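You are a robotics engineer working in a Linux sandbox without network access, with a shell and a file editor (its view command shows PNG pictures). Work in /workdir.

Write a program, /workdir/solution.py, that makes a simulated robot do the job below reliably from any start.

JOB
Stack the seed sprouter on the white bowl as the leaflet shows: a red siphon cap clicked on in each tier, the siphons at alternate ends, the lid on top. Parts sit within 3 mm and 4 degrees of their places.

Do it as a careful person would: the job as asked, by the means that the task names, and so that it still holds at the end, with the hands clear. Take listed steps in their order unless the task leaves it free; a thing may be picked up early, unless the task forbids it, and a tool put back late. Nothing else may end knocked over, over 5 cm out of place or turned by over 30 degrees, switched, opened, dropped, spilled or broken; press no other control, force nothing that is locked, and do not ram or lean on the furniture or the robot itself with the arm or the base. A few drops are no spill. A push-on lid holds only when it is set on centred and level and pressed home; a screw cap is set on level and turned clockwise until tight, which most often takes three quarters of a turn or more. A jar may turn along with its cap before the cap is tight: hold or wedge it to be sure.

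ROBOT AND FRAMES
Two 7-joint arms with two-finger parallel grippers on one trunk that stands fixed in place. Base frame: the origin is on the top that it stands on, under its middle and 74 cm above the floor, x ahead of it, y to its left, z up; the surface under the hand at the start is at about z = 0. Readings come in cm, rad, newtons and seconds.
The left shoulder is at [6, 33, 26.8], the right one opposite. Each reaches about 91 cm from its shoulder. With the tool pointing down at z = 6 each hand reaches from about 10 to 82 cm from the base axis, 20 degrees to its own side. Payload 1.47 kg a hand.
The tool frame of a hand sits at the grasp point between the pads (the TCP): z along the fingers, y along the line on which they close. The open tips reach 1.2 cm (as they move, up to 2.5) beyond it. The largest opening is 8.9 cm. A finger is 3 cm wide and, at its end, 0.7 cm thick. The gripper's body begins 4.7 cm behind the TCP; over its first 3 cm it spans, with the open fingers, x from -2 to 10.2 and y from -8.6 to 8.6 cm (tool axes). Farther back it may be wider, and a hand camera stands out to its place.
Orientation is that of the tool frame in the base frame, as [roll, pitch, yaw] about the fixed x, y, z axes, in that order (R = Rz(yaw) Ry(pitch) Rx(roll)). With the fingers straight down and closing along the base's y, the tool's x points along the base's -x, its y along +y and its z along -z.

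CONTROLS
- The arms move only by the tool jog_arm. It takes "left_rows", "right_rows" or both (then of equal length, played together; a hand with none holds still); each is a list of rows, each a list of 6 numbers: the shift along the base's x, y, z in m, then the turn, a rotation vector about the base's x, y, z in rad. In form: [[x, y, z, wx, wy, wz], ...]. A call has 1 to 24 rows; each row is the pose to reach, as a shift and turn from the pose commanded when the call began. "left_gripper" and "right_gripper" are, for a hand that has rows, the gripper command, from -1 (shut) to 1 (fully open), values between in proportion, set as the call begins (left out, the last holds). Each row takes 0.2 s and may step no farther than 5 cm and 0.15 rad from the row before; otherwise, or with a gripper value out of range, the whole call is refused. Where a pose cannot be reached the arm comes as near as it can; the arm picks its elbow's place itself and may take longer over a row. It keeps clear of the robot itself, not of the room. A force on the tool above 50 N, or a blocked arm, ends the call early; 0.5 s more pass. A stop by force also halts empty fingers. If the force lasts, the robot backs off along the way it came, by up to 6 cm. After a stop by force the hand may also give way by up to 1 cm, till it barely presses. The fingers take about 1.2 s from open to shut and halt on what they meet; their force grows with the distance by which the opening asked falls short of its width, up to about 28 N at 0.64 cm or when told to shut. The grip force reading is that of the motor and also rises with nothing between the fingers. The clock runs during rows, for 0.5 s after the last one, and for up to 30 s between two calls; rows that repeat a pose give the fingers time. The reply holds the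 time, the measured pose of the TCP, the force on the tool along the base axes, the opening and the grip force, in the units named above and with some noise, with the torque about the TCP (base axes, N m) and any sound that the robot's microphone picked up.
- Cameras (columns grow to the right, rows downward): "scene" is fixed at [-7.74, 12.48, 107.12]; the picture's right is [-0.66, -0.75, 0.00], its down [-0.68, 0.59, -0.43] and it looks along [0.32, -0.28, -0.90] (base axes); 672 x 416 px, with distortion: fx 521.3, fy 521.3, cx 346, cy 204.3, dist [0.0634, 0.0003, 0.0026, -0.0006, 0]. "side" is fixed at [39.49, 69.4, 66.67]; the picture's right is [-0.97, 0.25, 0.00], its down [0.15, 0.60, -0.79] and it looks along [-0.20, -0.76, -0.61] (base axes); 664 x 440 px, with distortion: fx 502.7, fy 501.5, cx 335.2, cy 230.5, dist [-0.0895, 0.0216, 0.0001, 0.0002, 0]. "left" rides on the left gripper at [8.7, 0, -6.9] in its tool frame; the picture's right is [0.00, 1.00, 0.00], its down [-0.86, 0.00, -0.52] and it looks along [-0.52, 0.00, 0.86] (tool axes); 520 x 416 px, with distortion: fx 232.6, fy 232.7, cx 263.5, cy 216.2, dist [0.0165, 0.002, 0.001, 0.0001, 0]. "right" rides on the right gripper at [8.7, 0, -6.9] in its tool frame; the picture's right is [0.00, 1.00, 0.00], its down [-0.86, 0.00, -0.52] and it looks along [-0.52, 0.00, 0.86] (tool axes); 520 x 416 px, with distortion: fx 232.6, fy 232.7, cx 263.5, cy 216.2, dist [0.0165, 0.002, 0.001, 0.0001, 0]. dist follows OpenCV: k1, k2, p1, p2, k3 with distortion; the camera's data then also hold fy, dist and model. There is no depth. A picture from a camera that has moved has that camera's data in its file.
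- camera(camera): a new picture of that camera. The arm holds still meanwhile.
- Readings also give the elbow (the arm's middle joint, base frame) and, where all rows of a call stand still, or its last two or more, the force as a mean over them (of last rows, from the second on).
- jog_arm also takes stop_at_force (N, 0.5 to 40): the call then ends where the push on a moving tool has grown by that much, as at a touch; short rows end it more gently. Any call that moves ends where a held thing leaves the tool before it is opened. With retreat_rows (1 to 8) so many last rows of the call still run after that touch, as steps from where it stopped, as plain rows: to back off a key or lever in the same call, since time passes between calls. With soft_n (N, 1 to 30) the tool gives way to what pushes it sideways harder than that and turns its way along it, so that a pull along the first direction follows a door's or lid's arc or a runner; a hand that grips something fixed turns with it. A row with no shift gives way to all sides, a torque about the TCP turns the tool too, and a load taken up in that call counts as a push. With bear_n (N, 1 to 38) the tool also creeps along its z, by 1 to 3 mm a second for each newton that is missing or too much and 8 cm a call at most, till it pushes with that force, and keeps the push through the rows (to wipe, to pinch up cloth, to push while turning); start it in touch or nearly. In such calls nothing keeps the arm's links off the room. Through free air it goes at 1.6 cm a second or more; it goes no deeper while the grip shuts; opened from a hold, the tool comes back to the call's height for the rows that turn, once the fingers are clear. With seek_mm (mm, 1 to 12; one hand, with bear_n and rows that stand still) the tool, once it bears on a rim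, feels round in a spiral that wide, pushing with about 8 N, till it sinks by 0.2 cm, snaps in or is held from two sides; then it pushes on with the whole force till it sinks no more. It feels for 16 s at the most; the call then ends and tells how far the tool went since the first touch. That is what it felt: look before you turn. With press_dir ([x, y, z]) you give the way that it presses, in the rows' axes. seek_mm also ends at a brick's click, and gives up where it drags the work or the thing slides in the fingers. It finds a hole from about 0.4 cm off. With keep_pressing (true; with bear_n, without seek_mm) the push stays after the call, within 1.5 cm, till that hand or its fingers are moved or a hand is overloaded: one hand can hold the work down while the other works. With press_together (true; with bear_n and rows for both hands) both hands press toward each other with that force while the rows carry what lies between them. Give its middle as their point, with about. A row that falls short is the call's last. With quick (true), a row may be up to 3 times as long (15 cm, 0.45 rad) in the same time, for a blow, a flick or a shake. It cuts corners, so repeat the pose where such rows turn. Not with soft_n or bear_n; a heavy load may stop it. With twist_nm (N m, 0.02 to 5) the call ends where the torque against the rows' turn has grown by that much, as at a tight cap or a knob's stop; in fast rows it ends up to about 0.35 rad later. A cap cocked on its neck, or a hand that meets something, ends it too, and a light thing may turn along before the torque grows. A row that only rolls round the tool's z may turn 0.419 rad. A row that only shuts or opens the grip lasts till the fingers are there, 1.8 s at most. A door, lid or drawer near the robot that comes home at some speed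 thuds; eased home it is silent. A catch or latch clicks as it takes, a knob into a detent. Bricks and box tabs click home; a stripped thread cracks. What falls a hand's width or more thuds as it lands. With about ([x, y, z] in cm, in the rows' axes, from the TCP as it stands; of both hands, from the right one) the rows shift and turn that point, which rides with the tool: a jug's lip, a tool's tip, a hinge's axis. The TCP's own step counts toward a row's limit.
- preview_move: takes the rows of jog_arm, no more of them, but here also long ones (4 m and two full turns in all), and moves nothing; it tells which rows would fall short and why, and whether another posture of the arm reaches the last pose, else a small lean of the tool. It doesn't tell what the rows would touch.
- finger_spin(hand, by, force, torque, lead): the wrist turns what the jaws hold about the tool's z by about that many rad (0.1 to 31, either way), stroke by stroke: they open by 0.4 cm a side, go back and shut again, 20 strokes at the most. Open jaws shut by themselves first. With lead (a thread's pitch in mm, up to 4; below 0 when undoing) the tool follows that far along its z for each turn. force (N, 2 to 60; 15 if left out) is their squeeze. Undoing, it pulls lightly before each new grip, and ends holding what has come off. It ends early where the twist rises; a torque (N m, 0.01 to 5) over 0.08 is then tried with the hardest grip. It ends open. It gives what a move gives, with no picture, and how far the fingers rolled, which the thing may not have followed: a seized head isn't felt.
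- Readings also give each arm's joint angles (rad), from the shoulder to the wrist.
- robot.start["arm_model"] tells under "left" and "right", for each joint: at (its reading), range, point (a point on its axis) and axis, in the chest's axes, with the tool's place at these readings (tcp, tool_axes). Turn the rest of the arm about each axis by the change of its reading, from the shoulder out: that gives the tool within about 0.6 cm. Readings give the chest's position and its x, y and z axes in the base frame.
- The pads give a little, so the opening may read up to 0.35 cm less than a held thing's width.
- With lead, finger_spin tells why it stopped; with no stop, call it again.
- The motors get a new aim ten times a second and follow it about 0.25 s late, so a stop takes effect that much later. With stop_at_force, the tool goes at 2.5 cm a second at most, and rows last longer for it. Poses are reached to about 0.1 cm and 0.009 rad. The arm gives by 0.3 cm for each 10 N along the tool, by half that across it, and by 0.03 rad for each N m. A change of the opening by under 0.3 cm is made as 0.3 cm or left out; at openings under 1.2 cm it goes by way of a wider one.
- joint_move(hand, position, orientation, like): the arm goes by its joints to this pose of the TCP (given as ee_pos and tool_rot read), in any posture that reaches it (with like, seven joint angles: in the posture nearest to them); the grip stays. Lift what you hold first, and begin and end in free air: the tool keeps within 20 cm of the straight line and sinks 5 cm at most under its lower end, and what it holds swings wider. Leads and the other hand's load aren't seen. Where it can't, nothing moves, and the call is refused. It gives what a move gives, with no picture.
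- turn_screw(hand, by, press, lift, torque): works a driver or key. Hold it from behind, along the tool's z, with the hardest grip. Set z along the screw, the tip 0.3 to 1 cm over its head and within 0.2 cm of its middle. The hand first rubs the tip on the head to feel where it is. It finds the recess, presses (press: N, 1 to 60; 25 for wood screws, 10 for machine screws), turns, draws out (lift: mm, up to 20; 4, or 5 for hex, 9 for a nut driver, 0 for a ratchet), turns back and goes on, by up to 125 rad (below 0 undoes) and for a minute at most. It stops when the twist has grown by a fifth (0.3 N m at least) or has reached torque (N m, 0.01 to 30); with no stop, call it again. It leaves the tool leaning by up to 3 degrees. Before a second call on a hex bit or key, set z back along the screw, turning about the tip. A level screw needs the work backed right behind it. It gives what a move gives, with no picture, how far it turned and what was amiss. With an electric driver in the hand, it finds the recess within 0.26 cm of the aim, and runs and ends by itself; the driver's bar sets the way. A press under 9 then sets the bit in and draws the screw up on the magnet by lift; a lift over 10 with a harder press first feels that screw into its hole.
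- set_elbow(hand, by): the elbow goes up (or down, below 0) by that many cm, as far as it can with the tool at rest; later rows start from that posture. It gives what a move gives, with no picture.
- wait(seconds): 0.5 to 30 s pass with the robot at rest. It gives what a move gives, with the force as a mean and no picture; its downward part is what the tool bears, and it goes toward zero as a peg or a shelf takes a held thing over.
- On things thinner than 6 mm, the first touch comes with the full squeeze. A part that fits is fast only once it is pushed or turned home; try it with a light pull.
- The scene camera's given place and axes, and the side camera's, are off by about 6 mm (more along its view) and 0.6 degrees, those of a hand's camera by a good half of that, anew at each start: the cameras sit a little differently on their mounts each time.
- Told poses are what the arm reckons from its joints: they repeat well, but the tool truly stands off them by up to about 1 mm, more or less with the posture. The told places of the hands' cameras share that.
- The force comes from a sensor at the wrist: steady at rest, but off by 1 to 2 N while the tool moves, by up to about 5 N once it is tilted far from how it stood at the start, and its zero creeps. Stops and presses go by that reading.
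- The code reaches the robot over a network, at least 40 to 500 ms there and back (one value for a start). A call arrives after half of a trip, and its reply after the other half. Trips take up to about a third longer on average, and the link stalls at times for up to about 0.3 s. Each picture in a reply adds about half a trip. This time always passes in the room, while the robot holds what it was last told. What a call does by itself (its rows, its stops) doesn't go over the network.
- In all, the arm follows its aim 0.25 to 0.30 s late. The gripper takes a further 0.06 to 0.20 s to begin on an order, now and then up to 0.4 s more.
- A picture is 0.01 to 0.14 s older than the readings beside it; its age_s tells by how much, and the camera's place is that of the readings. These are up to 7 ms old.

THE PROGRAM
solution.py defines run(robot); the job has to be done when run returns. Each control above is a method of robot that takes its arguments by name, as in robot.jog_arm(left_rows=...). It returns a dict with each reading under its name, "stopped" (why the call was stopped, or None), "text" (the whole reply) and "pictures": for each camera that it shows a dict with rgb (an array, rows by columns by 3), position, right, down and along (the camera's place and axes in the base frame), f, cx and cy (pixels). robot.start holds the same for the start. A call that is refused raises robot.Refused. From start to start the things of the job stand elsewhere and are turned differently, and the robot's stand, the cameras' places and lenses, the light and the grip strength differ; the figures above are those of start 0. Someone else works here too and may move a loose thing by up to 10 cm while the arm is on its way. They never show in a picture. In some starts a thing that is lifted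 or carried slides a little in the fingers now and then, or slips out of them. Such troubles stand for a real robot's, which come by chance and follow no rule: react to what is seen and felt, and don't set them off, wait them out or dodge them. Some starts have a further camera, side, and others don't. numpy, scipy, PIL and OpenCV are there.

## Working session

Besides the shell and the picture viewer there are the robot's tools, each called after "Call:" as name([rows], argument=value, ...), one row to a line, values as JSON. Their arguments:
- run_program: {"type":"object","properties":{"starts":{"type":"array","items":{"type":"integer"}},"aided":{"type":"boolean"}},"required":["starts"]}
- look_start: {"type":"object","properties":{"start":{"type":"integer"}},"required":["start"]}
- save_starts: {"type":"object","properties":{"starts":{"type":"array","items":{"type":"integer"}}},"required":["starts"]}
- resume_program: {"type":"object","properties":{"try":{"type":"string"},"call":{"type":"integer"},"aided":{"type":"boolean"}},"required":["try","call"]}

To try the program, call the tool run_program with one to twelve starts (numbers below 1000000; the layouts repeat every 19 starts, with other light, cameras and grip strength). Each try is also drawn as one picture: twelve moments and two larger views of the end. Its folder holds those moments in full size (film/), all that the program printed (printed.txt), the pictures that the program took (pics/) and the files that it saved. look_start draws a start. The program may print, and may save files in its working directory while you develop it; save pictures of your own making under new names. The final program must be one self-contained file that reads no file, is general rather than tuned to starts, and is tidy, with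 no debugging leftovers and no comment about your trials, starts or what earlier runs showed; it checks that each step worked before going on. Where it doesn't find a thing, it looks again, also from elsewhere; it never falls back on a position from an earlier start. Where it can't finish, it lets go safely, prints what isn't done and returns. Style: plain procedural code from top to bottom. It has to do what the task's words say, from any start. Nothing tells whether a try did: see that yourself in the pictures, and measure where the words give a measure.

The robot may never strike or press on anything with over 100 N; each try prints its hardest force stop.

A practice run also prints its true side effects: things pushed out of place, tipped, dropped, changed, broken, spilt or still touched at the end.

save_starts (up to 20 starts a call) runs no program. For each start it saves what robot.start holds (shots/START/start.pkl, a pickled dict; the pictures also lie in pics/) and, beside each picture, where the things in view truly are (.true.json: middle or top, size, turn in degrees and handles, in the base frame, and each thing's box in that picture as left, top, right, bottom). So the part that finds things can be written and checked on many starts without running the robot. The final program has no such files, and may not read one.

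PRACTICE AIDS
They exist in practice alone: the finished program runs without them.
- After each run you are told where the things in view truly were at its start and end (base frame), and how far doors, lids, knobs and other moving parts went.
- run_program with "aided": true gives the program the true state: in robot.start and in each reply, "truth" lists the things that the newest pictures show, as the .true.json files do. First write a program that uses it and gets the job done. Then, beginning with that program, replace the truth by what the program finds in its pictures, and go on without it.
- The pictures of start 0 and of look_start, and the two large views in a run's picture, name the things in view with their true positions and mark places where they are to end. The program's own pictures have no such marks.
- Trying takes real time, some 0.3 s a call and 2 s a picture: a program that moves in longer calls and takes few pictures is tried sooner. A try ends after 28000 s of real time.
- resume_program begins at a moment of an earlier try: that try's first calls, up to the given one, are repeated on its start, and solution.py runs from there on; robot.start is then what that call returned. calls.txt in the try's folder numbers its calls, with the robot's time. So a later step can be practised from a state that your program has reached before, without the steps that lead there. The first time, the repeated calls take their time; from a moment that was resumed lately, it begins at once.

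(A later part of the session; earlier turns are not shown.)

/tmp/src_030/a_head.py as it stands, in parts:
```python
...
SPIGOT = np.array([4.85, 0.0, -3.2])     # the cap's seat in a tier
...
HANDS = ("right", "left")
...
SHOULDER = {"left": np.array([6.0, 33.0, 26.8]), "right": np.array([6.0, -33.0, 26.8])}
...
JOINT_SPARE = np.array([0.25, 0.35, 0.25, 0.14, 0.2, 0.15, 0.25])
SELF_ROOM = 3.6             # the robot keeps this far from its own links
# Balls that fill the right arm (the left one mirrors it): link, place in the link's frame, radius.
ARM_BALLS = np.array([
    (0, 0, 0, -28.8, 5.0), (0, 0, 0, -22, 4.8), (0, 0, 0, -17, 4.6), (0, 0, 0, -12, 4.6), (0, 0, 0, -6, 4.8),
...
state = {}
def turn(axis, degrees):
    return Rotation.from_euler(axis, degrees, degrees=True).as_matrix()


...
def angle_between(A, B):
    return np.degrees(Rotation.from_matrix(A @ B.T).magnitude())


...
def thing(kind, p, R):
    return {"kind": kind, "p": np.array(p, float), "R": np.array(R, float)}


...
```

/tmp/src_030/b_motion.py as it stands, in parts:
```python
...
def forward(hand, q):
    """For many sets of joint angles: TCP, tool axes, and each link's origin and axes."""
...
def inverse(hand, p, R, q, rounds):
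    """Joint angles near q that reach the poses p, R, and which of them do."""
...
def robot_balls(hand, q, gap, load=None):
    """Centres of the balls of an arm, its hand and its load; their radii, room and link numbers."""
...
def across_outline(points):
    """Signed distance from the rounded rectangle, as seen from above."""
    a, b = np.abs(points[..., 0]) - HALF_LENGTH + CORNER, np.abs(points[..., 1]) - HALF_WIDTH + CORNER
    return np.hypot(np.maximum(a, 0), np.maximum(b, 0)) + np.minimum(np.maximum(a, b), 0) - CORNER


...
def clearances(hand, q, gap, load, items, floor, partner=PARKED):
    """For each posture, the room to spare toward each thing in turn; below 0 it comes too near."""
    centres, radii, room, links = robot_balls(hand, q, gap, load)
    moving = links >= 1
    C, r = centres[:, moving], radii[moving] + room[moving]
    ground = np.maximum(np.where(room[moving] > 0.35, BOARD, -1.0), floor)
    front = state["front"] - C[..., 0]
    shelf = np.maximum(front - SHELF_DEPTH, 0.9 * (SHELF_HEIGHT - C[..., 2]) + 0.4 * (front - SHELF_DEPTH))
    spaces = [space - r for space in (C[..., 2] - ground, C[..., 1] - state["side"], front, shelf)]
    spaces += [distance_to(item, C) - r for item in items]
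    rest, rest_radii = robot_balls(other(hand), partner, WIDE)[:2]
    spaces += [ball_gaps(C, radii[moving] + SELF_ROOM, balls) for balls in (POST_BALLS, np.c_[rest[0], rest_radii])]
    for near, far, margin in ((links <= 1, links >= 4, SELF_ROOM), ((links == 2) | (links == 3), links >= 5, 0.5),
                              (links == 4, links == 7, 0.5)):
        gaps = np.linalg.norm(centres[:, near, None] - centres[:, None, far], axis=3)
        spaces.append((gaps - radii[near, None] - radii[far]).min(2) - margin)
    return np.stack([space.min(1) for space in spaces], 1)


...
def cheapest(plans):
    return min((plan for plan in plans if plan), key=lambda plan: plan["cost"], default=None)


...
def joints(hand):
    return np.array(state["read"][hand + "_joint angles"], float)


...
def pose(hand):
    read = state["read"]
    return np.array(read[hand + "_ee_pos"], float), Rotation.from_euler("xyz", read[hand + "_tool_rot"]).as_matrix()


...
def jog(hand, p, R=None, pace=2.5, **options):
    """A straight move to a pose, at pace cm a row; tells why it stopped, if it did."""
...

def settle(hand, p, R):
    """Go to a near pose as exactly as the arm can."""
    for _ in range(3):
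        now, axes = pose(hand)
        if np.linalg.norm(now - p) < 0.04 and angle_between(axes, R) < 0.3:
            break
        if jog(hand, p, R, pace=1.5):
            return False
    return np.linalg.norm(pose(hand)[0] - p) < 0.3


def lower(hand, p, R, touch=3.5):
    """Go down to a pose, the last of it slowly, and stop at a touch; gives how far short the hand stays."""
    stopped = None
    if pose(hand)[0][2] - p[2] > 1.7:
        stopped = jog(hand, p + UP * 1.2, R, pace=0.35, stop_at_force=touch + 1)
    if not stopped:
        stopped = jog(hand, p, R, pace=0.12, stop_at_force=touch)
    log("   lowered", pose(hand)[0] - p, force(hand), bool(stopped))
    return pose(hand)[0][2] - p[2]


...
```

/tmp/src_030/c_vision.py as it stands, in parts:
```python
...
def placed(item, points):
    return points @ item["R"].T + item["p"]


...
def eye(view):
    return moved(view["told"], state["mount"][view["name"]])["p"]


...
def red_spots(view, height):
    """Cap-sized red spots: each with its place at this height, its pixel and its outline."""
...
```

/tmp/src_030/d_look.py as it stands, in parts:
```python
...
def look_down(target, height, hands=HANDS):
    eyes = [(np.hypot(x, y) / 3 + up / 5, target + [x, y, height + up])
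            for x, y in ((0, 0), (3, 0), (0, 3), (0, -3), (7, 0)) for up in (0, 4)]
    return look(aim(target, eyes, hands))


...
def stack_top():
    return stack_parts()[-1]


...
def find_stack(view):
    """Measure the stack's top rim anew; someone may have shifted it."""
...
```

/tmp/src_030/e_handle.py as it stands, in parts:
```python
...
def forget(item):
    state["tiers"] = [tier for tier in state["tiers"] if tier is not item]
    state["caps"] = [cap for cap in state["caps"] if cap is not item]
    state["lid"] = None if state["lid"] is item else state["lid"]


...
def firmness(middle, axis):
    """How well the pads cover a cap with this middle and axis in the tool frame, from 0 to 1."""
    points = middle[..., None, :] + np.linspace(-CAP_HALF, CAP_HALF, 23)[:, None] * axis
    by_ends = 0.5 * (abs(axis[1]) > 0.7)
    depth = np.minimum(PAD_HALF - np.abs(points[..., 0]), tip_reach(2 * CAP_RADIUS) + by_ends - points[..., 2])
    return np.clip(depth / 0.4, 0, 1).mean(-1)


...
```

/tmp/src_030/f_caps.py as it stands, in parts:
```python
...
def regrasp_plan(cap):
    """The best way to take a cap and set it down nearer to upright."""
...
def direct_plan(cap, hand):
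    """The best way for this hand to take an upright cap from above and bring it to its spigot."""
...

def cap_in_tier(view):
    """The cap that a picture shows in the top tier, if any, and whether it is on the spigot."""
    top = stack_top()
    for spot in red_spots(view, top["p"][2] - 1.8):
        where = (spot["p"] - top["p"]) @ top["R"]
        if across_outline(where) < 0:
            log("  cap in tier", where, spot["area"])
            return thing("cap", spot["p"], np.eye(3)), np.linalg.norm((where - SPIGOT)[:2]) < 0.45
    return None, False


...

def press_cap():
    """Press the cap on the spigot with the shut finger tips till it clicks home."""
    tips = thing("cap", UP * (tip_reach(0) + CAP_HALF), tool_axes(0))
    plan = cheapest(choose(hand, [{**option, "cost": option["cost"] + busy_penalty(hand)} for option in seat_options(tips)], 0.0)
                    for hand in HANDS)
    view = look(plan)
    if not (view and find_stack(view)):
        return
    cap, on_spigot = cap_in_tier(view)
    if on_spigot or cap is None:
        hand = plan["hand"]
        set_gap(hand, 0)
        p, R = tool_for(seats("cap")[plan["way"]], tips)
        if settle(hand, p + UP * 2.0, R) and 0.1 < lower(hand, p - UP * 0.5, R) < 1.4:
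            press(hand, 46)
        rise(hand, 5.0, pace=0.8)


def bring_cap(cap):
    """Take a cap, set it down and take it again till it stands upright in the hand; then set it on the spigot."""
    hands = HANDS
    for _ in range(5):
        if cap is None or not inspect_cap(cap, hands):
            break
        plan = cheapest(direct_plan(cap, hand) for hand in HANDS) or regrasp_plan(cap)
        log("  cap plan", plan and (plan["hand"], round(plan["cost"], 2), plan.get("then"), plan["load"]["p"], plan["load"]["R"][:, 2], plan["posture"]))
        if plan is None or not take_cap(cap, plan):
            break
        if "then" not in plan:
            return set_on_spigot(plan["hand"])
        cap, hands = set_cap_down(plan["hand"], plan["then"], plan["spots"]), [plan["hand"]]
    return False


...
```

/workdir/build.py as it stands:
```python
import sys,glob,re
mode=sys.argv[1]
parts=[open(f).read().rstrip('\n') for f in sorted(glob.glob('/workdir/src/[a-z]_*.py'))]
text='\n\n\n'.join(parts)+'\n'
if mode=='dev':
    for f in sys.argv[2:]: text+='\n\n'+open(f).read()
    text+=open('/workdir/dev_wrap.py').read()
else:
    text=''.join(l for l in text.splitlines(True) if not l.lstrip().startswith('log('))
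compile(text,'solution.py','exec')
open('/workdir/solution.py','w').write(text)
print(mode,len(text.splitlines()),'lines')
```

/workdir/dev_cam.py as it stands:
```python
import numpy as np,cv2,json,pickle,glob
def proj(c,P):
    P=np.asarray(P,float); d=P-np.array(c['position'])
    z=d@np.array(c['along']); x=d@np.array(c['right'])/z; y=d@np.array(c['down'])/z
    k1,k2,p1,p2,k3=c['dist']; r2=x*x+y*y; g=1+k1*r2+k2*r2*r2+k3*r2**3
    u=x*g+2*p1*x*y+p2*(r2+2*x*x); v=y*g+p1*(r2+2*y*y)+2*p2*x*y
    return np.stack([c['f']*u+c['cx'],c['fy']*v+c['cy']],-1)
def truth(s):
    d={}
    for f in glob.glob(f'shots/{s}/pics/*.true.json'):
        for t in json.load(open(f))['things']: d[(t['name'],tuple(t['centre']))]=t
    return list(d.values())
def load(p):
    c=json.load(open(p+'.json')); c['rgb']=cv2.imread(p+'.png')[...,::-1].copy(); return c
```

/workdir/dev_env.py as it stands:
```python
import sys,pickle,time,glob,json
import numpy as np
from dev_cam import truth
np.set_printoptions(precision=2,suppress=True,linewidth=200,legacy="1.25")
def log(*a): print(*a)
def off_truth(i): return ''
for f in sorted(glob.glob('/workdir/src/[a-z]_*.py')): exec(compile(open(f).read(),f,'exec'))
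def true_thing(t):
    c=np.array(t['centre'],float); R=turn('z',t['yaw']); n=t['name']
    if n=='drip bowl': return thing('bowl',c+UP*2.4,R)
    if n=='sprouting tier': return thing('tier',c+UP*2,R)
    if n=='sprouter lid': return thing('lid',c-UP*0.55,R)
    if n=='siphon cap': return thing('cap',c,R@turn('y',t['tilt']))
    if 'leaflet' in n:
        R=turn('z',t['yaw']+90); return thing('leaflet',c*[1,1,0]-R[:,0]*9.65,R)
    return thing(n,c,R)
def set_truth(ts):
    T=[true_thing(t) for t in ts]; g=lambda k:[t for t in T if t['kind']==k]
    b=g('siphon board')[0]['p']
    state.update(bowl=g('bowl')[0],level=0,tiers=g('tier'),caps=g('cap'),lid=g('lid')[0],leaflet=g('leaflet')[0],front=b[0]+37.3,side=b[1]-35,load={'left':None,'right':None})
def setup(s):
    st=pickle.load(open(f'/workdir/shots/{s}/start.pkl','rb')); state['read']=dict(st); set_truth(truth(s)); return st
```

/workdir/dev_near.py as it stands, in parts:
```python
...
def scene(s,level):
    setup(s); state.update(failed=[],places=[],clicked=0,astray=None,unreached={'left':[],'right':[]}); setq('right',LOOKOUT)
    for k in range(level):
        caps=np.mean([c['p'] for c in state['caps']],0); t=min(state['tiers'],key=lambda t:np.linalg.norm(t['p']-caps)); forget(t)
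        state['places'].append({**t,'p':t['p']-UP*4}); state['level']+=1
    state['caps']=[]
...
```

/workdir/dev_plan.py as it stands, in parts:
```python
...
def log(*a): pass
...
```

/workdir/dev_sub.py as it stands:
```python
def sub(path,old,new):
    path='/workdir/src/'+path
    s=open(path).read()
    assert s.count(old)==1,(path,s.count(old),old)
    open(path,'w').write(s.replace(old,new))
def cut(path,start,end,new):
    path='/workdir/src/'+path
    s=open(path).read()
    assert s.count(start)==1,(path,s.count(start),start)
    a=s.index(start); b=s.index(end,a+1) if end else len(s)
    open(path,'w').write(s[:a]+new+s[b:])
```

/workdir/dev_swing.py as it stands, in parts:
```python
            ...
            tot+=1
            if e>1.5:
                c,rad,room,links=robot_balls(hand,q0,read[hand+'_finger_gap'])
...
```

```bash
cd /workdir && sed -i 's/if e>1.5:/if e>0.8:/' dev_swing.py && python dev_swing.py 025 026 027 028 030 | cut -c1-200 | head -30
cat > /tmp/e.py <<'EOF'
from dev_sub import *
sub('a_head.py','SELF_ROOM = 3.6             # the robot keeps this far from its own links\n','SELF_ROOM = 3.6             # the robot keeps this far from its own links\nFOOT_ROOM = 8.3             # and a hand this far from the axis of either arm\'s foot\n')
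sub('b_motion.py','''    for near, far, margin in ((links <= 1''','''    for top in SHOULDER.values():
        v = centres[:, links == 7] - top
        spaces.append(np.maximum(np.hypot(v[..., 0], v[..., 1]) - FOOT_ROOM, v[..., 2]) - radii[links == 7])
    for near, far, margin in ((links <= 1''')
cut('b_motion.py','def settle(','def lower(','''def elbow(hand, q):
    return forward(hand, q)[2][0, 3]


def settle(hand, p, R):
    """Go to a near pose as exactly as the arm can; give up if it swings its elbow to get there."""
    expected = elbow(hand, inverse(hand, p[None], R[None], joints(hand)[None], 20)[0])
    for _ in range(3):
        now, axes = pose(hand)
        if np.linalg.norm(now - p) < 0.04 and angle_between(axes, R) < 0.3:
            break
        if jog(hand, p, R, pace=1.5) or np.linalg.norm(elbow(hand, joints(hand)) - expected) > 1.2:
            log("   UNSETTLED", hand, elbow(hand, joints(hand)) - expected)
            return False
    return np.linalg.norm(pose(hand)[0] - p) < 0.3


''')
cut('f_caps.py','def cap_in_tier(','def press_cap(','''def on_spigot(cap):
    where = (cap["p"] - stack_top()["p"]) @ stack_top()["R"]
    return np.linalg.norm((where - SPIGOT)[:2]) < 0.45 and where[2] > SPIGOT[2]


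def cap_in_tier(view):
    """The cap that a picture shows in the top tier, if any; glare may leave too little of its red to go by."""
    top = stack_top()
    for spot in red_spots(view, top["p"][2] - 1.8):
        where = (spot["p"] - top["p"]) @ top["R"]
        log("  cap in tier", where, spot["area"]) if across_outline(where) < 0 else None
        if across_outline(where) < 0 and spot["area"] > 1.2:
            return thing("cap", spot["p"], np.eye(3))
    return None


def check_cap():
    """Look from several sides whether a cap is on the top tier's spigot; one that lies loose in the tier is noted."""
    state.update(capped=False, astray=None)
    for shift in ((0, 0, 0), (0, 7, 0), (0, -7, 0), (0, 0, 10)):
        view = look_down(placed(stack_top(), np.array(shift)), 18)
        cap = cap_in_tier(view) if view and find_stack(view) else None
        if cap and on_spigot(cap):
            state.update(capped=True, astray=None)
            break
        state["astray"] = state["astray"] or cap
    return state["capped"]


''')
sub('f_caps.py','''    cap, on_spigot = cap_in_tier(view)
    if on_spigot or cap is None:
''','''    cap = cap_in_tier(view)
    if cap is None or on_spigot(cap):
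''')
sub('f_caps.py','''            break
        plan = cheapest(direct_plan(cap, hand) for hand in HANDS) or regrasp_plan(cap)
''','''            break
        if on_spigot(cap):
            forget(cap)
            return True
        plan = cheapest(direct_plan(cap, hand) for hand in HANDS) or regrasp_plan(cap)
''')
EOF
PYTHONPATH=.:$PYTHONPATH python /tmp/e.py && python build.py dev && (timeout 500 python dev_plan.py 0 1 2 3 4 5 6 7 8 9 > /tmp/plan_a2.txt 2>&1 &  timeout 500 python dev_plan.py 10 11 12 13 14 15 16 17 18 > /tmp/plan_b2.txt 2>&1 ; wait); cat /tmp/plan_a.txt /tmp/plan_b.txt | sed 's/ [0-9]*s$//' > /tmp/p1; cat /tmp/plan_a2.txt /tmp/plan_b2.txt | sed 's/ [0-9]*s$//' > /tmp/p2; diff /tmp/p1 /tmp/p2
```

```text
026_start112 343 left elbow 7.6 p [ 15.47 -27.11   8.53] q0 [1.03 0.72 0.29 1.49 0.36 1.1  1.17] dq [ 0.47  0.02 -0.64 -0.04  0.43  0.17 -0.22] other 3.7 l7 post 16.5 l1 own 22.7
028_start137 441 left elbow 0.9 p [31.76  9.58 21.14] q0 [ 0.81 -0.2   0.01  2.24  0.01  1.1   2.62] dq [-0.08 -0.    0.08  0.    0.03 -0.   -0.03] other 25.0 l5 post 20.2 l1 own 16.9
030_start150 361 left elbow 1.3 p [ 15.38 -27.13   9.57] q0 [1.03 0.72 0.29 1.48 0.36 1.1  1.17] dq [-0.08  0.02  0.1   0.   -0.08 -0.02  0.04] other 3.6 l7 post 16.5 l1 own 22.7
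030_start150 362 left elbow 14.0 p [ 15.44 -27.24   9.5 ] q0 [0.95 0.74 0.39 1.48 0.28 1.09 1.21] dq [-0.49  0.43  0.82 -0.02 -0.85  0.08  0.49] other 3.6 l7 post 16.6 l1 own 22.7
030_start150 363 left elbow 10.6 p [ 15.39 -27.23   8.91] q0 [ 0.47  1.17  1.21  1.46 -0.57  1.17  1.7 ] dq [-0.05  0.44  0.47 -0.05 -0.57  0.33  0.23] other 3.6 l7 post 19.1 l1 own 22.7
14733
dev 2042 lines
15c15
< 10 Tr0.3(1,1 z11 L11) | C0:Dl1.3(2,1 z14 L22) | Tr1.1(2,1 z14 L15) | C90:Lr[-30>-30]9.1(2,1 z8 L16) Sr[-30>60]3.0(3,2 z8 L28) Dr0.6(2,1 z17 L19) | Tr0.3(1,1 z18 L31) | C90:Lr[-40>-40e]13.7(2,1 z9 L23) Sr[-30>60]2.7(2,2 z8 L4) Dr0.6(2,2 z21 L23) | Lidr0.6(1,1 z27 L46)
---
> 10 Tr0.3(1,1 z11 L11) | C0:Dl1.3(2,1 z14 L22) | Tr1.1(2,1 z14 L15) | C90:Lr[-30>-30]9.1(2,1 z8 L16) Sr[-30>60]3.0(3,2 z8 L28) Dr0.6(2,1 z17 L19) | Tr0.3(1,1 z18 L31) | C90:Lr[-40>-40e]15.5(2,1 z8 L23) Sr[-30>60]2.7(2,2 z8 L4) Dr0.6(2,2 z21 L23) | Lidr0.6(1,1 z27 L46)
22c22
< 17 Tr0.8(1,1 z11 L17) | C90:Lr[0>0]7.6(1,1 z7 L13) Sr[-30>60]2.6(2,2 z8 L6) Dr0.7(2,2 z14 L25) | Tr0.3(1,2 z14 L34) | C0:Dl1.2(2,1 z17 L28) | Tl0.6(1,2 z17 L45) | C90:Ll[-30>-30]11.3(1,1 z8 L24) Sr[-30>60]3.7(1,2 z8 L33) Dr0.8(2,2 z21 L24) | Lidr0.5(1,1 z27 L36)
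---
> 17 Tr0.8(1,1 z11 L17) | C90:Lr[0>0]7.6(1,1 z7 L13) Sr[-30>60]2.6(2,2 z8 L6) Dr0.7(2,2 z14 L25) | Tr0.3(1,2 z14 L34) | C0:Dl1.2(2,1 z17 L28) | Tl0.6(1,2 z17 L45) | C90:Ll[45>45]11.9(1,1 z8 L24) Sl[50>-40]4.2(3,2 z10 L22) Dl0.4(2,1 z21 L22) | Lidr1.0(1,1 z27 L36)
25,26c25,26
< capR 31 [ 7.8   8.03 10.25 14.46] [15.9  24.26 30.87 50.56] [2. 2. 2. 3.]
< cap 27 [17.32 20.72 20.72 20.72] [23.09 24.97 28.66 33.72] [1. 2. 2. 2.]
---
> capR 31 [ 7.82  8.23 10.25 14.46] [15.9  23.31 27.95 50.56] [2. 2. 2. 3.]
> cap 27 [17.32 20.72 20.72 20.72] [23.05 24.97 28.66 33.72] [1.  1.5 2.  2. ]
```

```bash
cd /workdir && cat > /tmp/t.py <<'EOF'
from dev_near import *
import dev_env
for s in (8,10,17,18,11):
    scene(s,3); setup(s); state['level']=3; state['tiers']=[]
    cap=min(state['caps'],key=lambda c:c['p'][0]); cap['sure']=True; state['caps']=[cap]
    for foot in (7.5,8.15,8.3):
        dev_env.FOOT_ROOM=foot
        pl=regrasp_plan(cap); R=pl['route'][0][1]; h=pl['hand']
        c,rad,room,links=robot_balls(h,pl['posture'],pl['gap']); m=links==7
        g=(np.linalg.norm((c[0][m]-SHOULDER['right'])[:,:2],axis=1)-rad[m]).min()
        print(s,cap['p'],cap['R'][:,2],foot,'%s cost %.1f lean %.0f firm %.2f across %.2f gap %.1f radial %.2f'%(pl['hand'],pl['cost'],np.degrees(np.arctan2(R[2,0],-R[2,2])),firmness(pl['load']['p'],pl['load']['R'][:,2]),abs(pl['load']['R'][1,2]),pl['gap'],g),pl['load']['p'])
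EOF
PYTHONPATH=.:$PYTHONPATH python /tmp/t.py
```

```text
8 [ 10.7 -23.7   0.9] [0.72 0.69 0.  ] 7.5 left cost 4.9 lean 60 firm 0.39 across 0.00 gap 3.2 radial 8.97 [-0.7   0.    2.45]
8 [ 10.7 -23.7   0.9] [0.72 0.69 0.  ] 8.15 left cost 4.9 lean 60 firm 0.39 across 0.00 gap 3.2 radial 8.97 [-0.7   0.    2.45]
8 [ 10.7 -23.7   0.9] [0.72 0.69 0.  ] 8.3 left cost 4.9 lean 60 firm 0.39 across 0.00 gap 3.2 radial 8.97 [-0.7   0.    2.45]
10 [ 10.3 -23.3   0.9] [ 0.34 -0.94  0.  ] 7.5 right cost 14.4 lean -40 firm 1.00 across 1.00 gap 3.7 radial 8.22 [0.25 0.   2.6 ]
10 [ 10.3 -23.3   0.9] [ 0.34 -0.94  0.  ] 8.15 right cost 14.5 lean -40 firm 1.00 across 1.00 gap 3.7 radial 8.22 [0.25 0.   2.6 ]
10 [ 10.3 -23.3   0.9] [ 0.34 -0.94  0.  ] 8.3 right cost 16.2 lean -40 firm 0.88 across 0.97 gap 3.7 radial 8.62 [0.25 0.   2.6 ]
17 [ 15.  -27.2   0.9] [-0.99 -0.1   0.  ] 7.5 left cost 11.6 lean -30 firm 0.46 across 0.00 gap 3.2 radial 8.16 [0.65 0.   2.15]
17 [ 15.  -27.2   0.9] [-0.99 -0.1   0.  ] 8.15 left cost 12.0 lean 45 firm 0.37 across 0.00 gap 3.2 radial 8.44 [-0.75  0.    2.25]
17 [ 15.  -27.2   0.9] [-0.99 -0.1   0.  ] 8.3 left cost 12.1 lean 45 firm 0.37 across 0.00 gap 3.2 radial 8.44 [-0.75  0.    2.25]
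18 [ 11.4 -21.1   0.9] [ 0.02 -1.    0.  ] 7.5 right cost 10.3 lean -30 firm 0.46 across 0.00 gap 3.2 radial 10.54 [0.65 0.   2.15]
18 [ 11.4 -21.1   0.9] [ 0.02 -1.    0.  ] 8.15 right cost 10.3 lean -30 firm 0.46 across 0.00 gap 3.2 radial 10.54 [0.65 0.   2.15]
18 [ 11.4 -21.1   0.9] [ 0.02 -1.    0.  ] 8.3 right cost 10.3 lean -30 firm 0.46 across 0.00 gap 3.2 radial 10.54 [0.65 0.   2.15]
11 [ 10.9 -21.4   0.9] [-0.69 -0.72  0.  ] 7.5 right cost 11.2 lean -30 firm 0.46 across 0.00 gap 3.2 radial 10.17 [ 0.65 -0.    2.15]
11 [ 10.9 -21.4   0.9] [-0.69 -0.72  0.  ] 8.15 right cost 11.2 lean -30 firm 0.46 across 0.00 gap 3.2 radial 10.17 [ 0.65 -0.    2.15]
11 [ 10.9 -21.4   0.9] [-0.69 -0.72  0.  ] 8.3 right cost 11.2 lean -30 firm 0.46 across 0.00 gap 3.2 radial 10.17 [ 0.65 -0.    2.15]
```

```bash
cd /workdir && cat > /tmp/t.py <<'EOF'
from dev_near import *
import dev_env
rng=np.random.default_rng(0)
for s in map(int,sys.argv[1:]):
  for k in range(12):
    scene(s,3); setup(s); state['level']=3; state['tiers']=[]
    cap=min(state['caps'],key=lambda c:c['p'][0]); cap['sure']=True; state['caps']=[cap]
    cap['p'][:2]+=rng.normal(0,0.2,2); cap['R']=turn('z',rng.normal(0,4)+180*(k%2))@cap['R']
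    pl=regrasp_plan(cap)
    if not pl: print(s,cap['p'],'NONE'); continue
    R=pl['route'][0][1]; h=pl['hand']
    c,rad,room,links=robot_balls(h,pl['posture'],pl['gap']); m=links==7
    g=(np.linalg.norm((c[0][m]-SHOULDER['right'])[:,:2],axis=1)-rad[m]).min()
    print(s,cap['p'],'%s cost %.1f lean %.0f firm %.2f across %.2f gap %.1f radial %.2f'%(pl['hand'],pl['cost'],np.degrees(np.arctan2(R[2,0],-R[2,2])),firmness(pl['load']['p'],pl['load']['R'][:,2]),abs(pl['load']['R'][1,2]),pl['gap'],g),pl['load']['p'])
EOF
(PYTHONPATH=.:$PYTHONPATH python /tmp/t.py 10 8 > /tmp/a.txt & PYTHONPATH=.:$PYTHONPATH python /tmp/t.py 17 > /tmp/b.txt; wait); cat /tmp/a.txt /tmp/b.txt
```

```text
10 [ 10.33 -23.33   0.9 ] right cost 14.5 lean -40 firm 1.00 across 1.00 gap 3.7 radial 8.27 [ 0.25 -0.    2.6 ]
10 [ 10.32 -23.41   0.9 ] right cost 15.7 lean -40 firm 0.88 across 0.97 gap 3.7 radial 8.58 [ 0.25 -0.    2.6 ]
10 [ 10.56 -23.11   0.9 ] right cost 14.4 lean -40 firm 1.00 across 1.00 gap 3.7 radial 8.45 [ 0.25 -0.    2.6 ]
10 [ 10.05 -23.42   0.9 ] right cost 15.9 lean -40 firm 0.88 across 0.97 gap 3.7 radial 8.38 [ 0.25 -0.    2.6 ]
10 [  9.83 -23.34   0.9 ] right cost 16.1 lean -40 firm 0.29 across 0.26 gap 3.7 radial 8.71 [0.25 0.   2.6 ]
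10 [ 10.15 -23.41   0.9 ] right cost 15.8 lean -40 firm 0.88 across 0.97 gap 3.7 radial 8.41 [ 0.25 -0.    2.6 ]
10 [ 10.38 -23.09   0.9 ] right cost 14.4 lean -40 firm 1.00 across 1.00 gap 3.7 radial 8.43 [ 0.25 -0.    2.6 ]
10 [ 10.57 -23.43   0.9 ] right cost 14.0 lean -40 firm 1.00 across 1.00 gap 3.7 radial 8.28 [ 0.25 -0.    2.6 ]
10 [ 10.48 -23.28   0.9 ] right cost 14.5 lean -40 firm 1.00 across 1.00 gap 3.7 radial 8.26 [ 0.25 -0.    2.6 ]
10 [ 10.12 -23.39   0.9 ] right cost 15.8 lean -40 firm 0.88 across 0.97 gap 3.7 radial 8.47 [0.25 0.   2.6 ]
10 [ 10.1  -23.34   0.9 ] right cost 16.3 lean -40 firm 0.29 across 0.26 gap 3.7 radial 8.62 [0.25 0.   2.6 ]
10 [ 10.41 -23.26   0.9 ] right cost 13.9 lean -40 firm 1.00 across 1.00 gap 3.7 radial 8.34 [0.25 0.   2.6 ]
8 [ 10.57 -23.73   0.9 ] right cost 5.0 lean -40 firm 0.23 across 0.00 gap 3.2 radial 8.99 [0.15 0.   2.7 ]
8 [ 11.   -23.95   0.9 ] right cost 13.3 lean -40 firm 0.39 across 0.00 gap 3.2 radial 8.64 [0.55 0.   2.35]
8 [ 10.97 -23.54   0.9 ] left cost 4.7 lean 60 firm 0.39 across 0.00 gap 3.2 radial 9.29 [-0.7  -0.    2.45]
8 [ 10.64 -23.41   0.9 ] right cost 13.1 lean -40 firm 0.39 across 0.00 gap 3.2 radial 8.91 [ 0.55 -0.    2.35]
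8 [ 11.06 -23.44   0.9 ] left cost 4.6 lean 60 firm 0.39 across 0.00 gap 3.2 radial 9.45 [-0.7   0.    2.45]
8 [ 10.46 -23.7    0.9 ] right cost 13.6 lean -40 firm 0.39 across 0.00 gap 3.2 radial 8.40 [0.55 0.   2.35]
8 [ 10.44 -23.62   0.9 ] right cost 5.1 lean -40 firm 0.23 across 0.00 gap 3.2 radial 8.95 [ 0.15 -0.    2.7 ]
8 [ 10.84 -23.94   0.9 ] right cost 14.7 lean -40 firm 0.30 across 0.00 gap 3.7 radial 8.64 [ 0.25 -0.    2.6 ]
8 [ 10.61 -23.93   0.9 ] right cost 5.0 lean -40 firm 0.23 across 0.00 gap 3.2 radial 8.97 [ 0.15 -0.    2.7 ]
8 [ 10.6  -23.63   0.9 ] right cost 13.5 lean -40 firm 0.39 across 0.00 gap 3.2 radial 8.42 [ 0.55 -0.    2.35]
8 [ 11.02 -23.44   0.9 ] left cost 4.7 lean 60 firm 0.39 across 0.00 gap 3.2 radial 9.46 [-0.7   0.    2.45]
8 [ 10.26 -23.69   0.9 ] right cost 14.7 lean -40 firm 0.30 across 0.00 gap 3.7 radial 8.67 [ 0.25 -0.    2.6 ]
17 [ 15.03 -27.23   0.9 ] left cost 12.0 lean 45 firm 0.37 across 0.00 gap 3.2 radial 8.52 [-0.75 -0.    2.25]
17 [ 15.02 -27.31   0.9 ] left cost 3.6 lean 60 firm 0.39 across 0.00 gap 3.2 radial 9.04 [-0.7   0.    2.45]
17 [ 15.26 -27.01   0.9 ] left cost 11.7 lean -30 firm 0.46 across 0.00 gap 3.2 radial 8.42 [ 0.65 -0.    2.15]
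17 [ 14.75 -27.32   0.9 ] left cost 3.8 lean 60 firm 0.39 across 0.00 gap 3.2 radial 8.75 [-0.7  -0.    2.45]
17 [ 14.53 -27.24   0.9 ] left cost 14.9 lean 50 firm 0.31 across 0.00 gap 3.7 radial 8.32 [-0.5 -0.   2.6]
17 [ 14.85 -27.31   0.9 ] left cost 3.7 lean 60 firm 0.39 across 0.00 gap 3.2 radial 8.81 [-0.7   0.    2.45]
17 [ 15.08 -26.99   0.9 ] left cost 11.9 lean 45 firm 0.37 across 0.00 gap 3.2 radial 8.59 [-0.75 -0.    2.25]
17 [ 15.27 -27.33   0.9 ] left cost 3.4 lean 60 firm 0.39 across 0.00 gap 3.2 radial 9.26 [-0.7   0.    2.45]
17 [ 15.18 -27.18   0.9 ] left cost 11.9 lean 45 firm 0.37 across 0.00 gap 3.2 radial 8.54 [-0.75  0.    2.25]
17 [ 14.82 -27.29   0.9 ] left cost 3.7 lean 60 firm 0.39 across 0.00 gap 3.2 radial 8.84 [-0.7  -0.    2.45]
17 [ 14.8  -27.24   0.9 ] left cost 13.1 lean -30 firm 0.28 across 0.00 gap 3.7 radial 8.60 [0.   0.   2.55]
17 [ 15.11 -27.16   0.9 ] left cost 3.5 lean 60 firm 0.39 across 0.00 gap 3.2 radial 9.18 [-0.7  -0.    2.45]
```

```bash
cd /workdir && sed -i 's/^FOOT_ROOM = 8.3 /FOOT_ROOM = 8.4 /' src/a_head.py && python build.py dev
```

```text
dev 2042 lines
```

Call:
run_program(starts=[142,150,158,159,160,161,162,163,164,165,166,167])

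```text
start 142: the program ran to its end; ended at 717 s after 504 calls; force stops 0; side effects: none; picture: runs/031_start142/film.png
truly, at the start (base frame, cm): drip bowl middle [33.0, -4.8, 2.4], turned -54.0 degrees; sprouting tier middle [36.6, 12.5, 2.9], turned -2.0 degrees; sprouting tier middle [45.4, 27.3, 2.9], turned 72.0 degrees; sprouting tier middle [39.9, -22.8, 2.9], turned 0.0 degrees; sprouter lid middle [37.8, -40.4, 2.4], turned -156.0 degrees; siphon cap middle [29.7, -20.1, 1.8], turned -38.0 degrees; siphon cap middle [30.0, -28.4, 1.8], turned 63.0 degrees; siphon cap middle [19.0, -36.2, 0.9], turned -165.0 degrees; sprouter leaflet middle [61.3, -8.2, 13.3], turned -88.0 degrees; tray board middle [36.8, 19.1, 0.5], turned -92.0 degrees; siphon board middle [36.9, -29.4, 0.5], turned -90.0 degrees
truly, at the end (base frame, cm): drip bowl middle [33.0, -4.8, 2.4], turned -54.0 degrees; sprouting tier middle [33.0, -4.9, 9.6], turned 126.0 degrees; sprouting tier middle [33.0, -4.9, 13.0], turned -54.0 degrees; sprouting tier middle [33.0, -4.9, 6.2], turned -54.0 degrees; sprouter lid middle [33.0, -4.9, 15.9], turned -54.0 degrees; siphon cap middle [35.8, -8.8, 6.1], turned 143.0 degrees; siphon cap middle [30.2, -1.0, 9.5], turned 59.0 degrees; siphon cap middle [35.8, -8.8, 12.9], turned -158.0 degrees; siphon board middle [36.9, -29.4, 0.5], turned -90.0 degrees; tray board middle [36.8, 19.1, 0.5], turned -92.0 degrees
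The sprouter is stacked.
cpu 23.0

start 150: the program ran to its end; ended at 687 s after 505 calls; force stops 0; side effects: none; picture: runs/031_start150/film.png
truly, at the start (base frame, cm): drip bowl middle [34.1, 2.1, 2.4], turned -145.0 degrees; sprouting tier middle [32.4, 21.4, 2.9], turned 160.0 degrees; sprouting tier middle [38.2, 36.2, 2.9], turned -11.0 degrees; sprouting tier middle [35.2, -16.6, 2.9], turned 0.0 degrees; sprouter lid middle [35.7, -32.5, 2.4], turned 146.0 degrees; siphon cap middle [23.2, -11.9, 1.8], turned 41.0 degrees; siphon cap middle [23.0, -23.3, 2.0], turned -90.0 degrees; siphon cap middle [15.0, -27.2, 0.9], turned -174.0 degrees; sprouter leaflet middle [57.5, 4.8, 13.3], turned -90.0 degrees; siphon board middle [32.2, -23.3, 0.5], turned -90.0 degrees; tray board middle [32.5, 25.8, 0.5], turned -97.0 degrees
truly, at the end (base frame, cm): drip bowl middle [34.1, 2.1, 2.4], turned -145.0 degrees; sprouting tier middle [34.2, 2.1, 9.6], turned 34.0 degrees; sprouting tier middle [34.1, 2.1, 13.0], turned -146.0 degrees; sprouting tier middle [34.1, 2.0, 6.2], turned -145.0 degrees; sprouter lid middle [34.1, 2.0, 15.9], turned -146.0 degrees; siphon cap middle [30.2, -0.7, 6.1], turned 33.0 degrees; siphon cap middle [38.2, 4.8, 9.5], turned 17.0 degrees; siphon cap middle [30.2, -0.6, 12.9], turned -146.0 degrees; tray board middle [32.5, 25.8, 0.5], turned -97.0 degrees; siphon board middle [32.2, -23.3, 0.5], turned -90.0 degrees
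The sprouter is stacked.
cpu 22.4

start 158: the program ran to its end; ended at 631 s after 456 calls; force stops 0; side effects: none; picture: runs/031_start158/film.png
truly, at the start (base frame, cm): drip bowl middle [33.3, -3.4, 2.4], turned -72.0 degrees; sprouting tier middle [31.9, 18.6, 2.9], turned 10.0 degrees; sprouting tier middle [33.2, 30.3, 2.9], turned 10.0 degrees; sprouting tier middle [39.0, -22.3, 2.9], turned 6.0 degrees; sprouter lid middle [38.7, -41.9, 2.3], turned -16.0 degrees; siphon cap middle [29.0, -23.3, 1.8], turned 41.0 degrees; siphon cap middle [28.0, -28.9, 1.8], turned 22.0 degrees; siphon cap middle [19.5, -39.4, 0.9], turned -34.0 degrees; siphon board middle [36.6, -29.2, 0.5], turned -84.0 degrees; sprouter leaflet middle [62.2, -0.7, 13.3], turned -93.0 degrees; tray board middle [34.4, 23.8, 0.5], turned -80.0 degrees
truly, at the end (base frame, cm): drip bowl middle [33.3, -3.4, 2.4], turned -72.0 degrees; sprouting tier middle [33.3, -3.4, 9.6], turned 107.0 degrees; sprouting tier middle [33.3, -3.4, 13.0], turned -73.0 degrees; sprouting tier middle [33.3, -3.4, 6.2], turned -73.0 degrees; sprouter lid middle [33.3, -3.5, 15.9], turned 108.0 degrees; siphon cap middle [34.8, -8.0, 6.1], turned -78.0 degrees; siphon cap middle [31.9, 1.2, 9.5], turned -74.0 degrees; siphon cap middle [34.8, -8.0, 12.9], turned -94.0 degrees; siphon board middle [36.7, -29.2, 0.5], turned -84.0 degrees; tray board middle [34.4, 23.8, 0.5], turned -80.0 degrees
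The sprouter is stacked.
cpu 18.8

start 159: the program ran to its end; ended at 615 s after 433 calls; force stops 0; side effects: none; picture: runs/031_start159/film.png
truly, at the start (base frame, cm): drip bowl middle [34.5, -4.8, 2.4], turned -89.0 degrees; sprouting tier middle [38.2, 12.5, 2.9], turned 25.0 degrees; sprouting tier middle [32.4, 31.3, 2.9], turned 33.0 degrees; sprouting tier middle [39.9, -22.3, 2.9], turned 2.0 degrees; sprouter lid middle [40.7, -44.1, 2.1], turned -36.0 degrees; siphon cap middle [29.0, -17.4, 1.7], turned 67.0 degrees; siphon cap middle [27.9, -29.3, 2.0], turned -88.0 degrees; siphon cap middle [21.7, -36.1, 0.9], turned 56.0 degrees; siphon board middle [37.1, -29.0, 0.5], turned -88.0 degrees; sprouter leaflet middle [62.7, 0.7, 13.3], turned -90.0 degrees; tray board middle [34.9, 20.0, 0.5], turned -86.0 degrees
truly, at the end (base frame, cm): drip bowl middle [34.5, -4.8, 2.4], turned -88.0 degrees; sprouting tier middle [34.5, -4.8, 9.6], turned 92.0 degrees; sprouting tier middle [34.4, -4.8, 13.0], turned -88.0 degrees; sprouting tier middle [34.5, -4.9, 6.2], turned -89.0 degrees; sprouter lid middle [34.4, -4.8, 15.9], turned 92.0 degrees; siphon cap middle [34.6, -9.7, 6.1], turned -60.0 degrees; siphon cap middle [34.3, 0.0, 9.5], turned -61.0 degrees; siphon cap middle [34.6, -9.6, 12.9], turned -92.0 degrees; siphon board middle [37.1, -29.0, 0.5], turned -88.0 degrees; tray board middle [34.9, 20.0, 0.5], turned -86.0 degrees
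The sprouter is stacked.
cpu 16.3

start 160: the program ran to its end; ended at 918 s after 611 calls; force stops 0; side effects: none; picture: runs/031_start160/film.png
truly, at the start (base frame, cm): drip bowl middle [26.4, 11.2, 2.4], turned -37.0 degrees; sprouting tier middle [26.9, 28.0, 2.9], turned 0.0 degrees; sprouting tier middle [30.4, 46.3, 2.9], turned -162.0 degrees; sprouting tier middle [30.0, -7.1, 2.9], turned 0.0 degrees; sprouter lid middle [29.6, -23.4, 2.4], turned -55.0 degrees; siphon cap middle [19.3, -1.8, 1.8], turned 57.0 degrees; siphon cap middle [17.8, -13.7, 2.0], turned -90.0 degrees; siphon cap middle [10.7, -23.7, 0.9], turned 44.0 degrees; sprouter leaflet middle [51.0, 11.7, 13.3], turned -92.0 degrees; siphon board middle [27.0, -13.7, 0.5], turned -90.0 degrees; tray board middle [26.9, 34.6, 0.5], turned -90.0 degrees
truly, at the end (base frame, cm): drip bowl middle [26.4, 11.2, 2.4], turned -37.0 degrees; sprouting tier middle [26.5, 11.1, 9.6], turned 144.0 degrees; sprouting tier middle [26.4, 11.1, 13.0], turned -37.0 degrees; sprouting tier middle [26.5, 11.2, 6.2], turned -36.0 degrees; sprouter lid middle [26.5, 11.0, 15.9], turned -37.0 degrees; siphon cap middle [30.3, 8.4, 6.1], turned 49.0 degrees; siphon cap middle [22.7, 14.0, 9.5], turned 19.0 degrees; siphon cap middle [30.3, 8.2, 12.9], turned 47.0 degrees; tray board middle [26.9, 34.6, 0.5], turned -90.0 degrees; sprouter leaflet middle [51.0, 11.7, 13.3], turned -92.0 degrees; siphon board middle [27.0, -13.7, 0.5], turned -90.0 degrees
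The sprouter is stacked.
cpu 24.1

start 161: the program ran to its end; ended at 688 s after 501 calls; force stops 0; side effects: none; picture: runs/031_start161/film.png
truly, at the start (base frame, cm): drip bowl middle [33.0, -4.8, 2.4], turned -54.0 degrees; sprouting tier middle [36.6, 12.5, 2.9], turned -2.0 degrees; sprouting tier middle [45.4, 27.3, 2.9], turned 72.0 degrees; sprouting tier middle [39.9, -22.8, 2.9], turned 0.0 degrees; sprouter lid middle [37.8, -40.4, 2.4], turned -156.0 degrees; siphon cap middle [29.7, -20.1, 1.8], turned -38.0 degrees; siphon cap middle [30.0, -28.4, 1.8], turned 63.0 degrees; siphon cap middle [19.0, -36.2, 0.9], turned -165.0 degrees; siphon board middle [36.9, -29.4, 0.5], turned -90.0 degrees; tray board middle [36.8, 19.1, 0.5], turned -92.0 degrees; sprouter leaflet middle [61.3, -8.2, 13.3], turned -88.0 degrees
truly, at the end (base frame, cm): drip bowl middle [33.0, -4.8, 2.4], turned -54.0 degrees; sprouting tier middle [33.1, -4.8, 9.6], turned 126.0 degrees; sprouting tier middle [33.1, -4.9, 13.0], turned -54.0 degrees; sprouting tier middle [33.1, -4.8, 6.2], turned -54.0 degrees; sprouter lid middle [33.1, -4.8, 15.9], turned -54.0 degrees; siphon cap middle [35.9, -8.6, 6.1], turned 119.0 degrees; siphon cap middle [30.3, -0.9, 9.5], turned 9.0 degrees; siphon cap middle [35.9, -8.7, 12.9], turned 162.0 degrees; siphon board middle [36.9, -29.4, 0.5], turned -90.0 degrees; tray board middle [36.8, 19.1, 0.5], turned -92.0 degrees
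The sprouter is stacked.
cpu 22.5

start 162: the program ran to its end; ended at 995 s after 568 calls; force stops 0; side effects: none; picture: runs/031_start162/film.png
truly, at the start (base frame, cm): drip bowl middle [23.8, 5.0, 2.4], turned 103.0 degrees; sprouting tier middle [28.6, 21.7, 2.9], turned 4.0 degrees; sprouting tier middle [27.6, 34.8, 2.9], turned 4.0 degrees; sprouting tier middle [29.9, -12.6, 2.9], turned -2.0 degrees; sprouter lid middle [32.1, -32.5, 2.3], turned 163.0 degrees; siphon cap middle [17.7, -12.8, 2.0], turned -92.0 degrees; siphon cap middle [18.1, -20.7, 1.8], turned -111.0 degrees; siphon cap middle [10.3, -23.3, 0.9], turned -70.0 degrees; sprouter leaflet middle [51.4, 7.0, 13.3], turned -87.0 degrees; siphon board middle [26.7, -19.1, 0.5], turned -92.0 degrees; tray board middle [28.1, 28.2, 0.5], turned -86.0 degrees
truly, at the end (base frame, cm): drip bowl middle [23.8, 5.0, 2.4], turned 103.0 degrees; sprouting tier middle [23.8, 5.1, 9.6], turned -78.0 degrees; sprouting tier middle [23.7, 5.1, 13.0], turned 102.0 degrees; sprouting tier middle [23.8, 5.1, 6.2], turned 103.0 degrees; sprouter lid middle [23.7, 5.1, 15.9], turned -77.0 degrees; siphon cap middle [22.8, 9.7, 6.1], turned -163.0 degrees; siphon cap middle [24.8, 0.4, 9.5], turned -31.0 degrees; siphon cap middle [22.7, 9.8, 12.9], turned -107.0 degrees; tray board middle [28.1, 28.2, 0.5], turned -86.0 degrees; siphon board middle [26.7, -19.1, 0.5], turned -92.0 degrees; sprouter leaflet middle [51.4, 7.0, 13.3], turned -87.0 degrees
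The sprouter is stacked.
cpu 23.9

start 163: the program ran to its end; ended at 838 s after 652 calls; force stops 0; side effects: none; picture: runs/031_start163/film.png
truly, at the start (base frame, cm): drip bowl middle [25.6, 9.7, 2.4], turned -99.0 degrees; sprouting tier middle [27.2, 27.0, 2.9], turned -5.0 degrees; sprouting tier middle [27.7, 44.7, 2.9], turned -77.0 degrees; sprouting tier middle [31.1, -7.7, 2.9], turned -1.0 degrees; sprouter lid middle [32.0, -24.8, 2.4], turned 12.0 degrees; siphon cap middle [21.0, -6.4, 1.8], turned 60.0 degrees; siphon cap middle [18.8, -14.1, 2.0], turned -91.0 degrees; siphon cap middle [10.9, -21.4, 0.9], turned -134.0 degrees; sprouter leaflet middle [49.7, 21.4, 13.3], turned -90.0 degrees; tray board middle [27.8, 33.5, 0.5], turned -95.0 degrees; siphon board middle [28.0, -14.3, 0.5], turned -91.0 degrees
truly, at the end (base frame, cm): drip bowl middle [25.6, 9.7, 2.4], turned -99.0 degrees; sprouting tier middle [25.7, 9.7, 9.6], turned 82.0 degrees; sprouting tier middle [25.7, 9.7, 13.0], turned -98.0 degrees; sprouting tier middle [25.7, 9.6, 6.2], turned -98.0 degrees; sprouter lid middle [25.6, 9.7, 15.9], turned 82.0 degrees; siphon cap middle [25.0, 4.9, 6.1], turned -65.0 degrees; siphon cap middle [26.4, 14.4, 9.5], turned -52.0 degrees; siphon cap middle [25.0, 4.9, 12.9], turned 139.0 degrees; sprouter leaflet middle [49.7, 21.4, 13.3], turned -90.0 degrees; tray board middle [27.8, 33.5, 0.5], turned -95.0 degrees; siphon board middle [28.0, -14.3, 0.5], turned -91.0 degrees
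The sprouter is stacked.
cpu 24.1

start 164: the program ran to its end; ended at 690 s after 474 calls; force stops 0; side effects: none; picture: runs/031_start164/film.png
truly, at the start (base frame, cm): drip bowl middle [32.6, 0.1, 2.4], turned 150.0 degrees; sprouting tier middle [35.0, 16.1, 2.9], turned -3.0 degrees; sprouting tier middle [39.1, 31.6, 2.9], turned -92.0 degrees; sprouting tier middle [35.2, -16.0, 2.9], turned 173.0 degrees; sprouter lid middle [34.9, -31.0, 2.4], turned 0.0 degrees; siphon cap middle [22.7, -18.4, 2.0], turned -90.0 degrees; siphon cap middle [22.7, -24.4, 2.0], turned -90.0 degrees; siphon cap middle [19.0, -27.5, 1.2], turned -170.0 degrees; siphon board middle [31.9, -24.4, 0.5], turned -90.0 degrees; sprouter leaflet middle [56.4, 0.1, 13.3], turned -90.0 degrees; tray board middle [35.4, 22.7, 0.5], turned -93.0 degrees
truly, at the end (base frame, cm): drip bowl middle [32.6, 0.1, 2.4], turned 150.0 degrees; sprouting tier middle [32.7, 0.1, 9.6], turned -30.0 degrees; sprouting tier middle [32.7, 0.1, 13.0], turned 150.0 degrees; sprouting tier middle [32.7, 0.0, 6.2], turned 150.0 degrees; sprouter lid middle [32.7, 0.2, 15.9], turned -30.0 degrees; siphon cap middle [28.5, 2.4, 6.1], turned 14.0 degrees; siphon cap middle [36.9, -2.3, 9.5], turned -75.0 degrees; siphon cap middle [28.5, 2.5, 12.9], turned 180.0 degrees; siphon board middle [31.9, -24.4, 0.5], turned -90.0 degrees; tray board middle [35.4, 22.7, 0.5], turned -93.0 degrees
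The sprouter is stacked.
cpu 18.9

start 165: the program ran to its end; ended at 649 s after 484 calls; force stops 0; side effects: none; picture: runs/031_start165/film.png
truly, at the start (base frame, cm): drip bowl middle [35.5, 3.7, 2.4], turned 23.0 degrees; sprouting tier middle [39.8, 21.6, 2.9], turned 11.0 degrees; sprouting tier middle [36.2, 37.7, 2.9], turned 125.0 degrees; sprouting tier middle [41.8, -13.5, 2.9], turned -170.0 degrees; sprouter lid middle [42.1, -28.8, 2.4], turned -86.0 degrees; siphon cap middle [27.7, -13.4, 2.0], turned -90.0 degrees; siphon cap middle [30.7, -21.8, 1.8], turned -136.0 degrees; siphon cap middle [20.8, -25.8, 0.9], turned 70.0 degrees; siphon board middle [36.9, -19.4, 0.5], turned -90.0 degrees; sprouter leaflet middle [62.4, 0.5, 13.3], turned -87.0 degrees; tray board middle [38.5, 28.1, 0.5], turned -79.0 degrees
truly, at the end (base frame, cm): drip bowl middle [35.6, 3.7, 2.4], turned 23.0 degrees; sprouting tier middle [35.7, 3.7, 9.6], turned -157.0 degrees; sprouting tier middle [35.6, 3.7, 13.0], turned 23.0 degrees; sprouting tier middle [35.6, 3.7, 6.2], turned 23.0 degrees; sprouter lid middle [35.5, 3.8, 15.9], turned 23.0 degrees; siphon cap middle [40.0, 5.6, 6.1], turned -22.0 degrees; siphon cap middle [31.2, 1.8, 9.5], turned -155.0 degrees; siphon cap middle [40.0, 5.6, 12.9], turned -149.0 degrees; tray board middle [38.5, 28.1, 0.5], turned -79.0 degrees; siphon board middle [36.9, -19.4, 0.5], turned -90.0 degrees
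The sprouter is stacked.
cpu 21.7

start 166: the program ran to its end; ended at 669 s after 479 calls; force stops 0; side effects: none; picture: runs/031_start166/film.png
truly, at the start (base frame, cm): drip bowl middle [27.2, -4.8, 2.4], turned 41.0 degrees; sprouting tier middle [33.1, 12.8, 2.9], turned -3.0 degrees; sprouting tier middle [31.9, 30.9, 2.9], turned 8.0 degrees; sprouting tier middle [36.6, -23.0, 2.9], turned 94.0 degrees; sprouter lid middle [39.6, -42.8, 2.3], turned 134.0 degrees; siphon cap middle [25.2, -24.3, 1.8], turned -7.0 degrees; siphon cap middle [22.7, -29.4, 2.0], turned -90.0 degrees; siphon cap middle [24.2, -37.5, 1.8], turned 52.0 degrees; sprouter leaflet middle [56.0, -4.6, 13.3], turned -90.0 degrees; siphon board middle [31.9, -29.4, 0.5], turned -90.0 degrees; tray board middle [33.5, 19.3, 0.5], turned -93.0 degrees
truly, at the end (base frame, cm): drip bowl middle [27.2, -4.8, 2.4], turned 41.0 degrees; sprouting tier middle [27.2, -4.9, 9.6], turned -139.0 degrees; sprouting tier middle [27.2, -4.8, 13.0], turned 42.0 degrees; sprouting tier middle [27.2, -4.8, 6.2], turned 41.0 degrees; sprouter lid middle [27.1, -4.8, 15.9], turned -138.0 degrees; siphon cap middle [30.8, -1.7, 6.1], turned -21.0 degrees; siphon cap middle [23.6, -8.0, 9.5], turned -128.0 degrees; siphon cap middle [30.8, -1.6, 12.9], turned 66.0 degrees; siphon board middle [31.9, -29.4, 0.5], turned -90.0 degrees; tray board middle [33.5, 19.3, 0.5], turned -93.0 degrees; sprouter leaflet middle [56.0, -4.6, 13.3], turned -90.0 degrees
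The sprouter is stacked.
cpu 17.9

start 167: the program ran to its end; ended at 1254 s after 742 calls; force stops 0; side effects: none; picture: runs/031_start167/film.png
truly, at the start (base frame, cm): drip bowl middle [29.4, 4.6, 2.4], turned -94.0 degrees; sprouting tier middle [27.5, 20.8, 2.9], turned -177.0 degrees; sprouting tier middle [27.9, 41.4, 2.9], turned 46.0 degrees; sprouting tier middle [34.1, -13.6, 2.9], turned -7.0 degrees; sprouter lid middle [34.5, -29.4, 2.4], turned -30.0 degrees; siphon cap middle [23.0, -7.8, 1.8], turned -33.0 degrees; siphon cap middle [22.9, -15.8, 1.8], turned -128.0 degrees; siphon cap middle [17.1, -21.2, 0.9], turned -83.0 degrees; sprouter leaflet middle [57.8, 3.6, 13.3], turned -89.0 degrees; siphon board middle [30.4, -19.8, 0.5], turned -97.0 degrees; tray board middle [29.9, 31.1, 0.5], turned -88.0 degrees
truly, at the end (base frame, cm): drip bowl middle [29.4, 4.6, 2.4], turned -94.0 degrees; sprouting tier middle [29.5, 4.5, 9.6], turned 86.0 degrees; sprouting tier middle [29.5, 4.5, 13.0], turned -94.0 degrees; sprouting tier middle [29.5, 4.6, 6.2], turned -94.0 degrees; sprouter lid middle [29.5, 4.6, 15.9], turned 85.0 degrees; siphon cap middle [29.1, -0.2, 6.1], turned -2.0 degrees; siphon cap middle [29.8, 9.3, 9.5], turned -81.0 degrees; siphon cap middle [29.1, -0.3, 12.9], turned 102.0 degrees; tray board middle [29.9, 31.1, 0.5], turned -88.0 degrees; siphon board middle [30.4, -19.8, 0.5], turned -97.0 degrees
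The sprouter is stacked.
cpu 42.8
```

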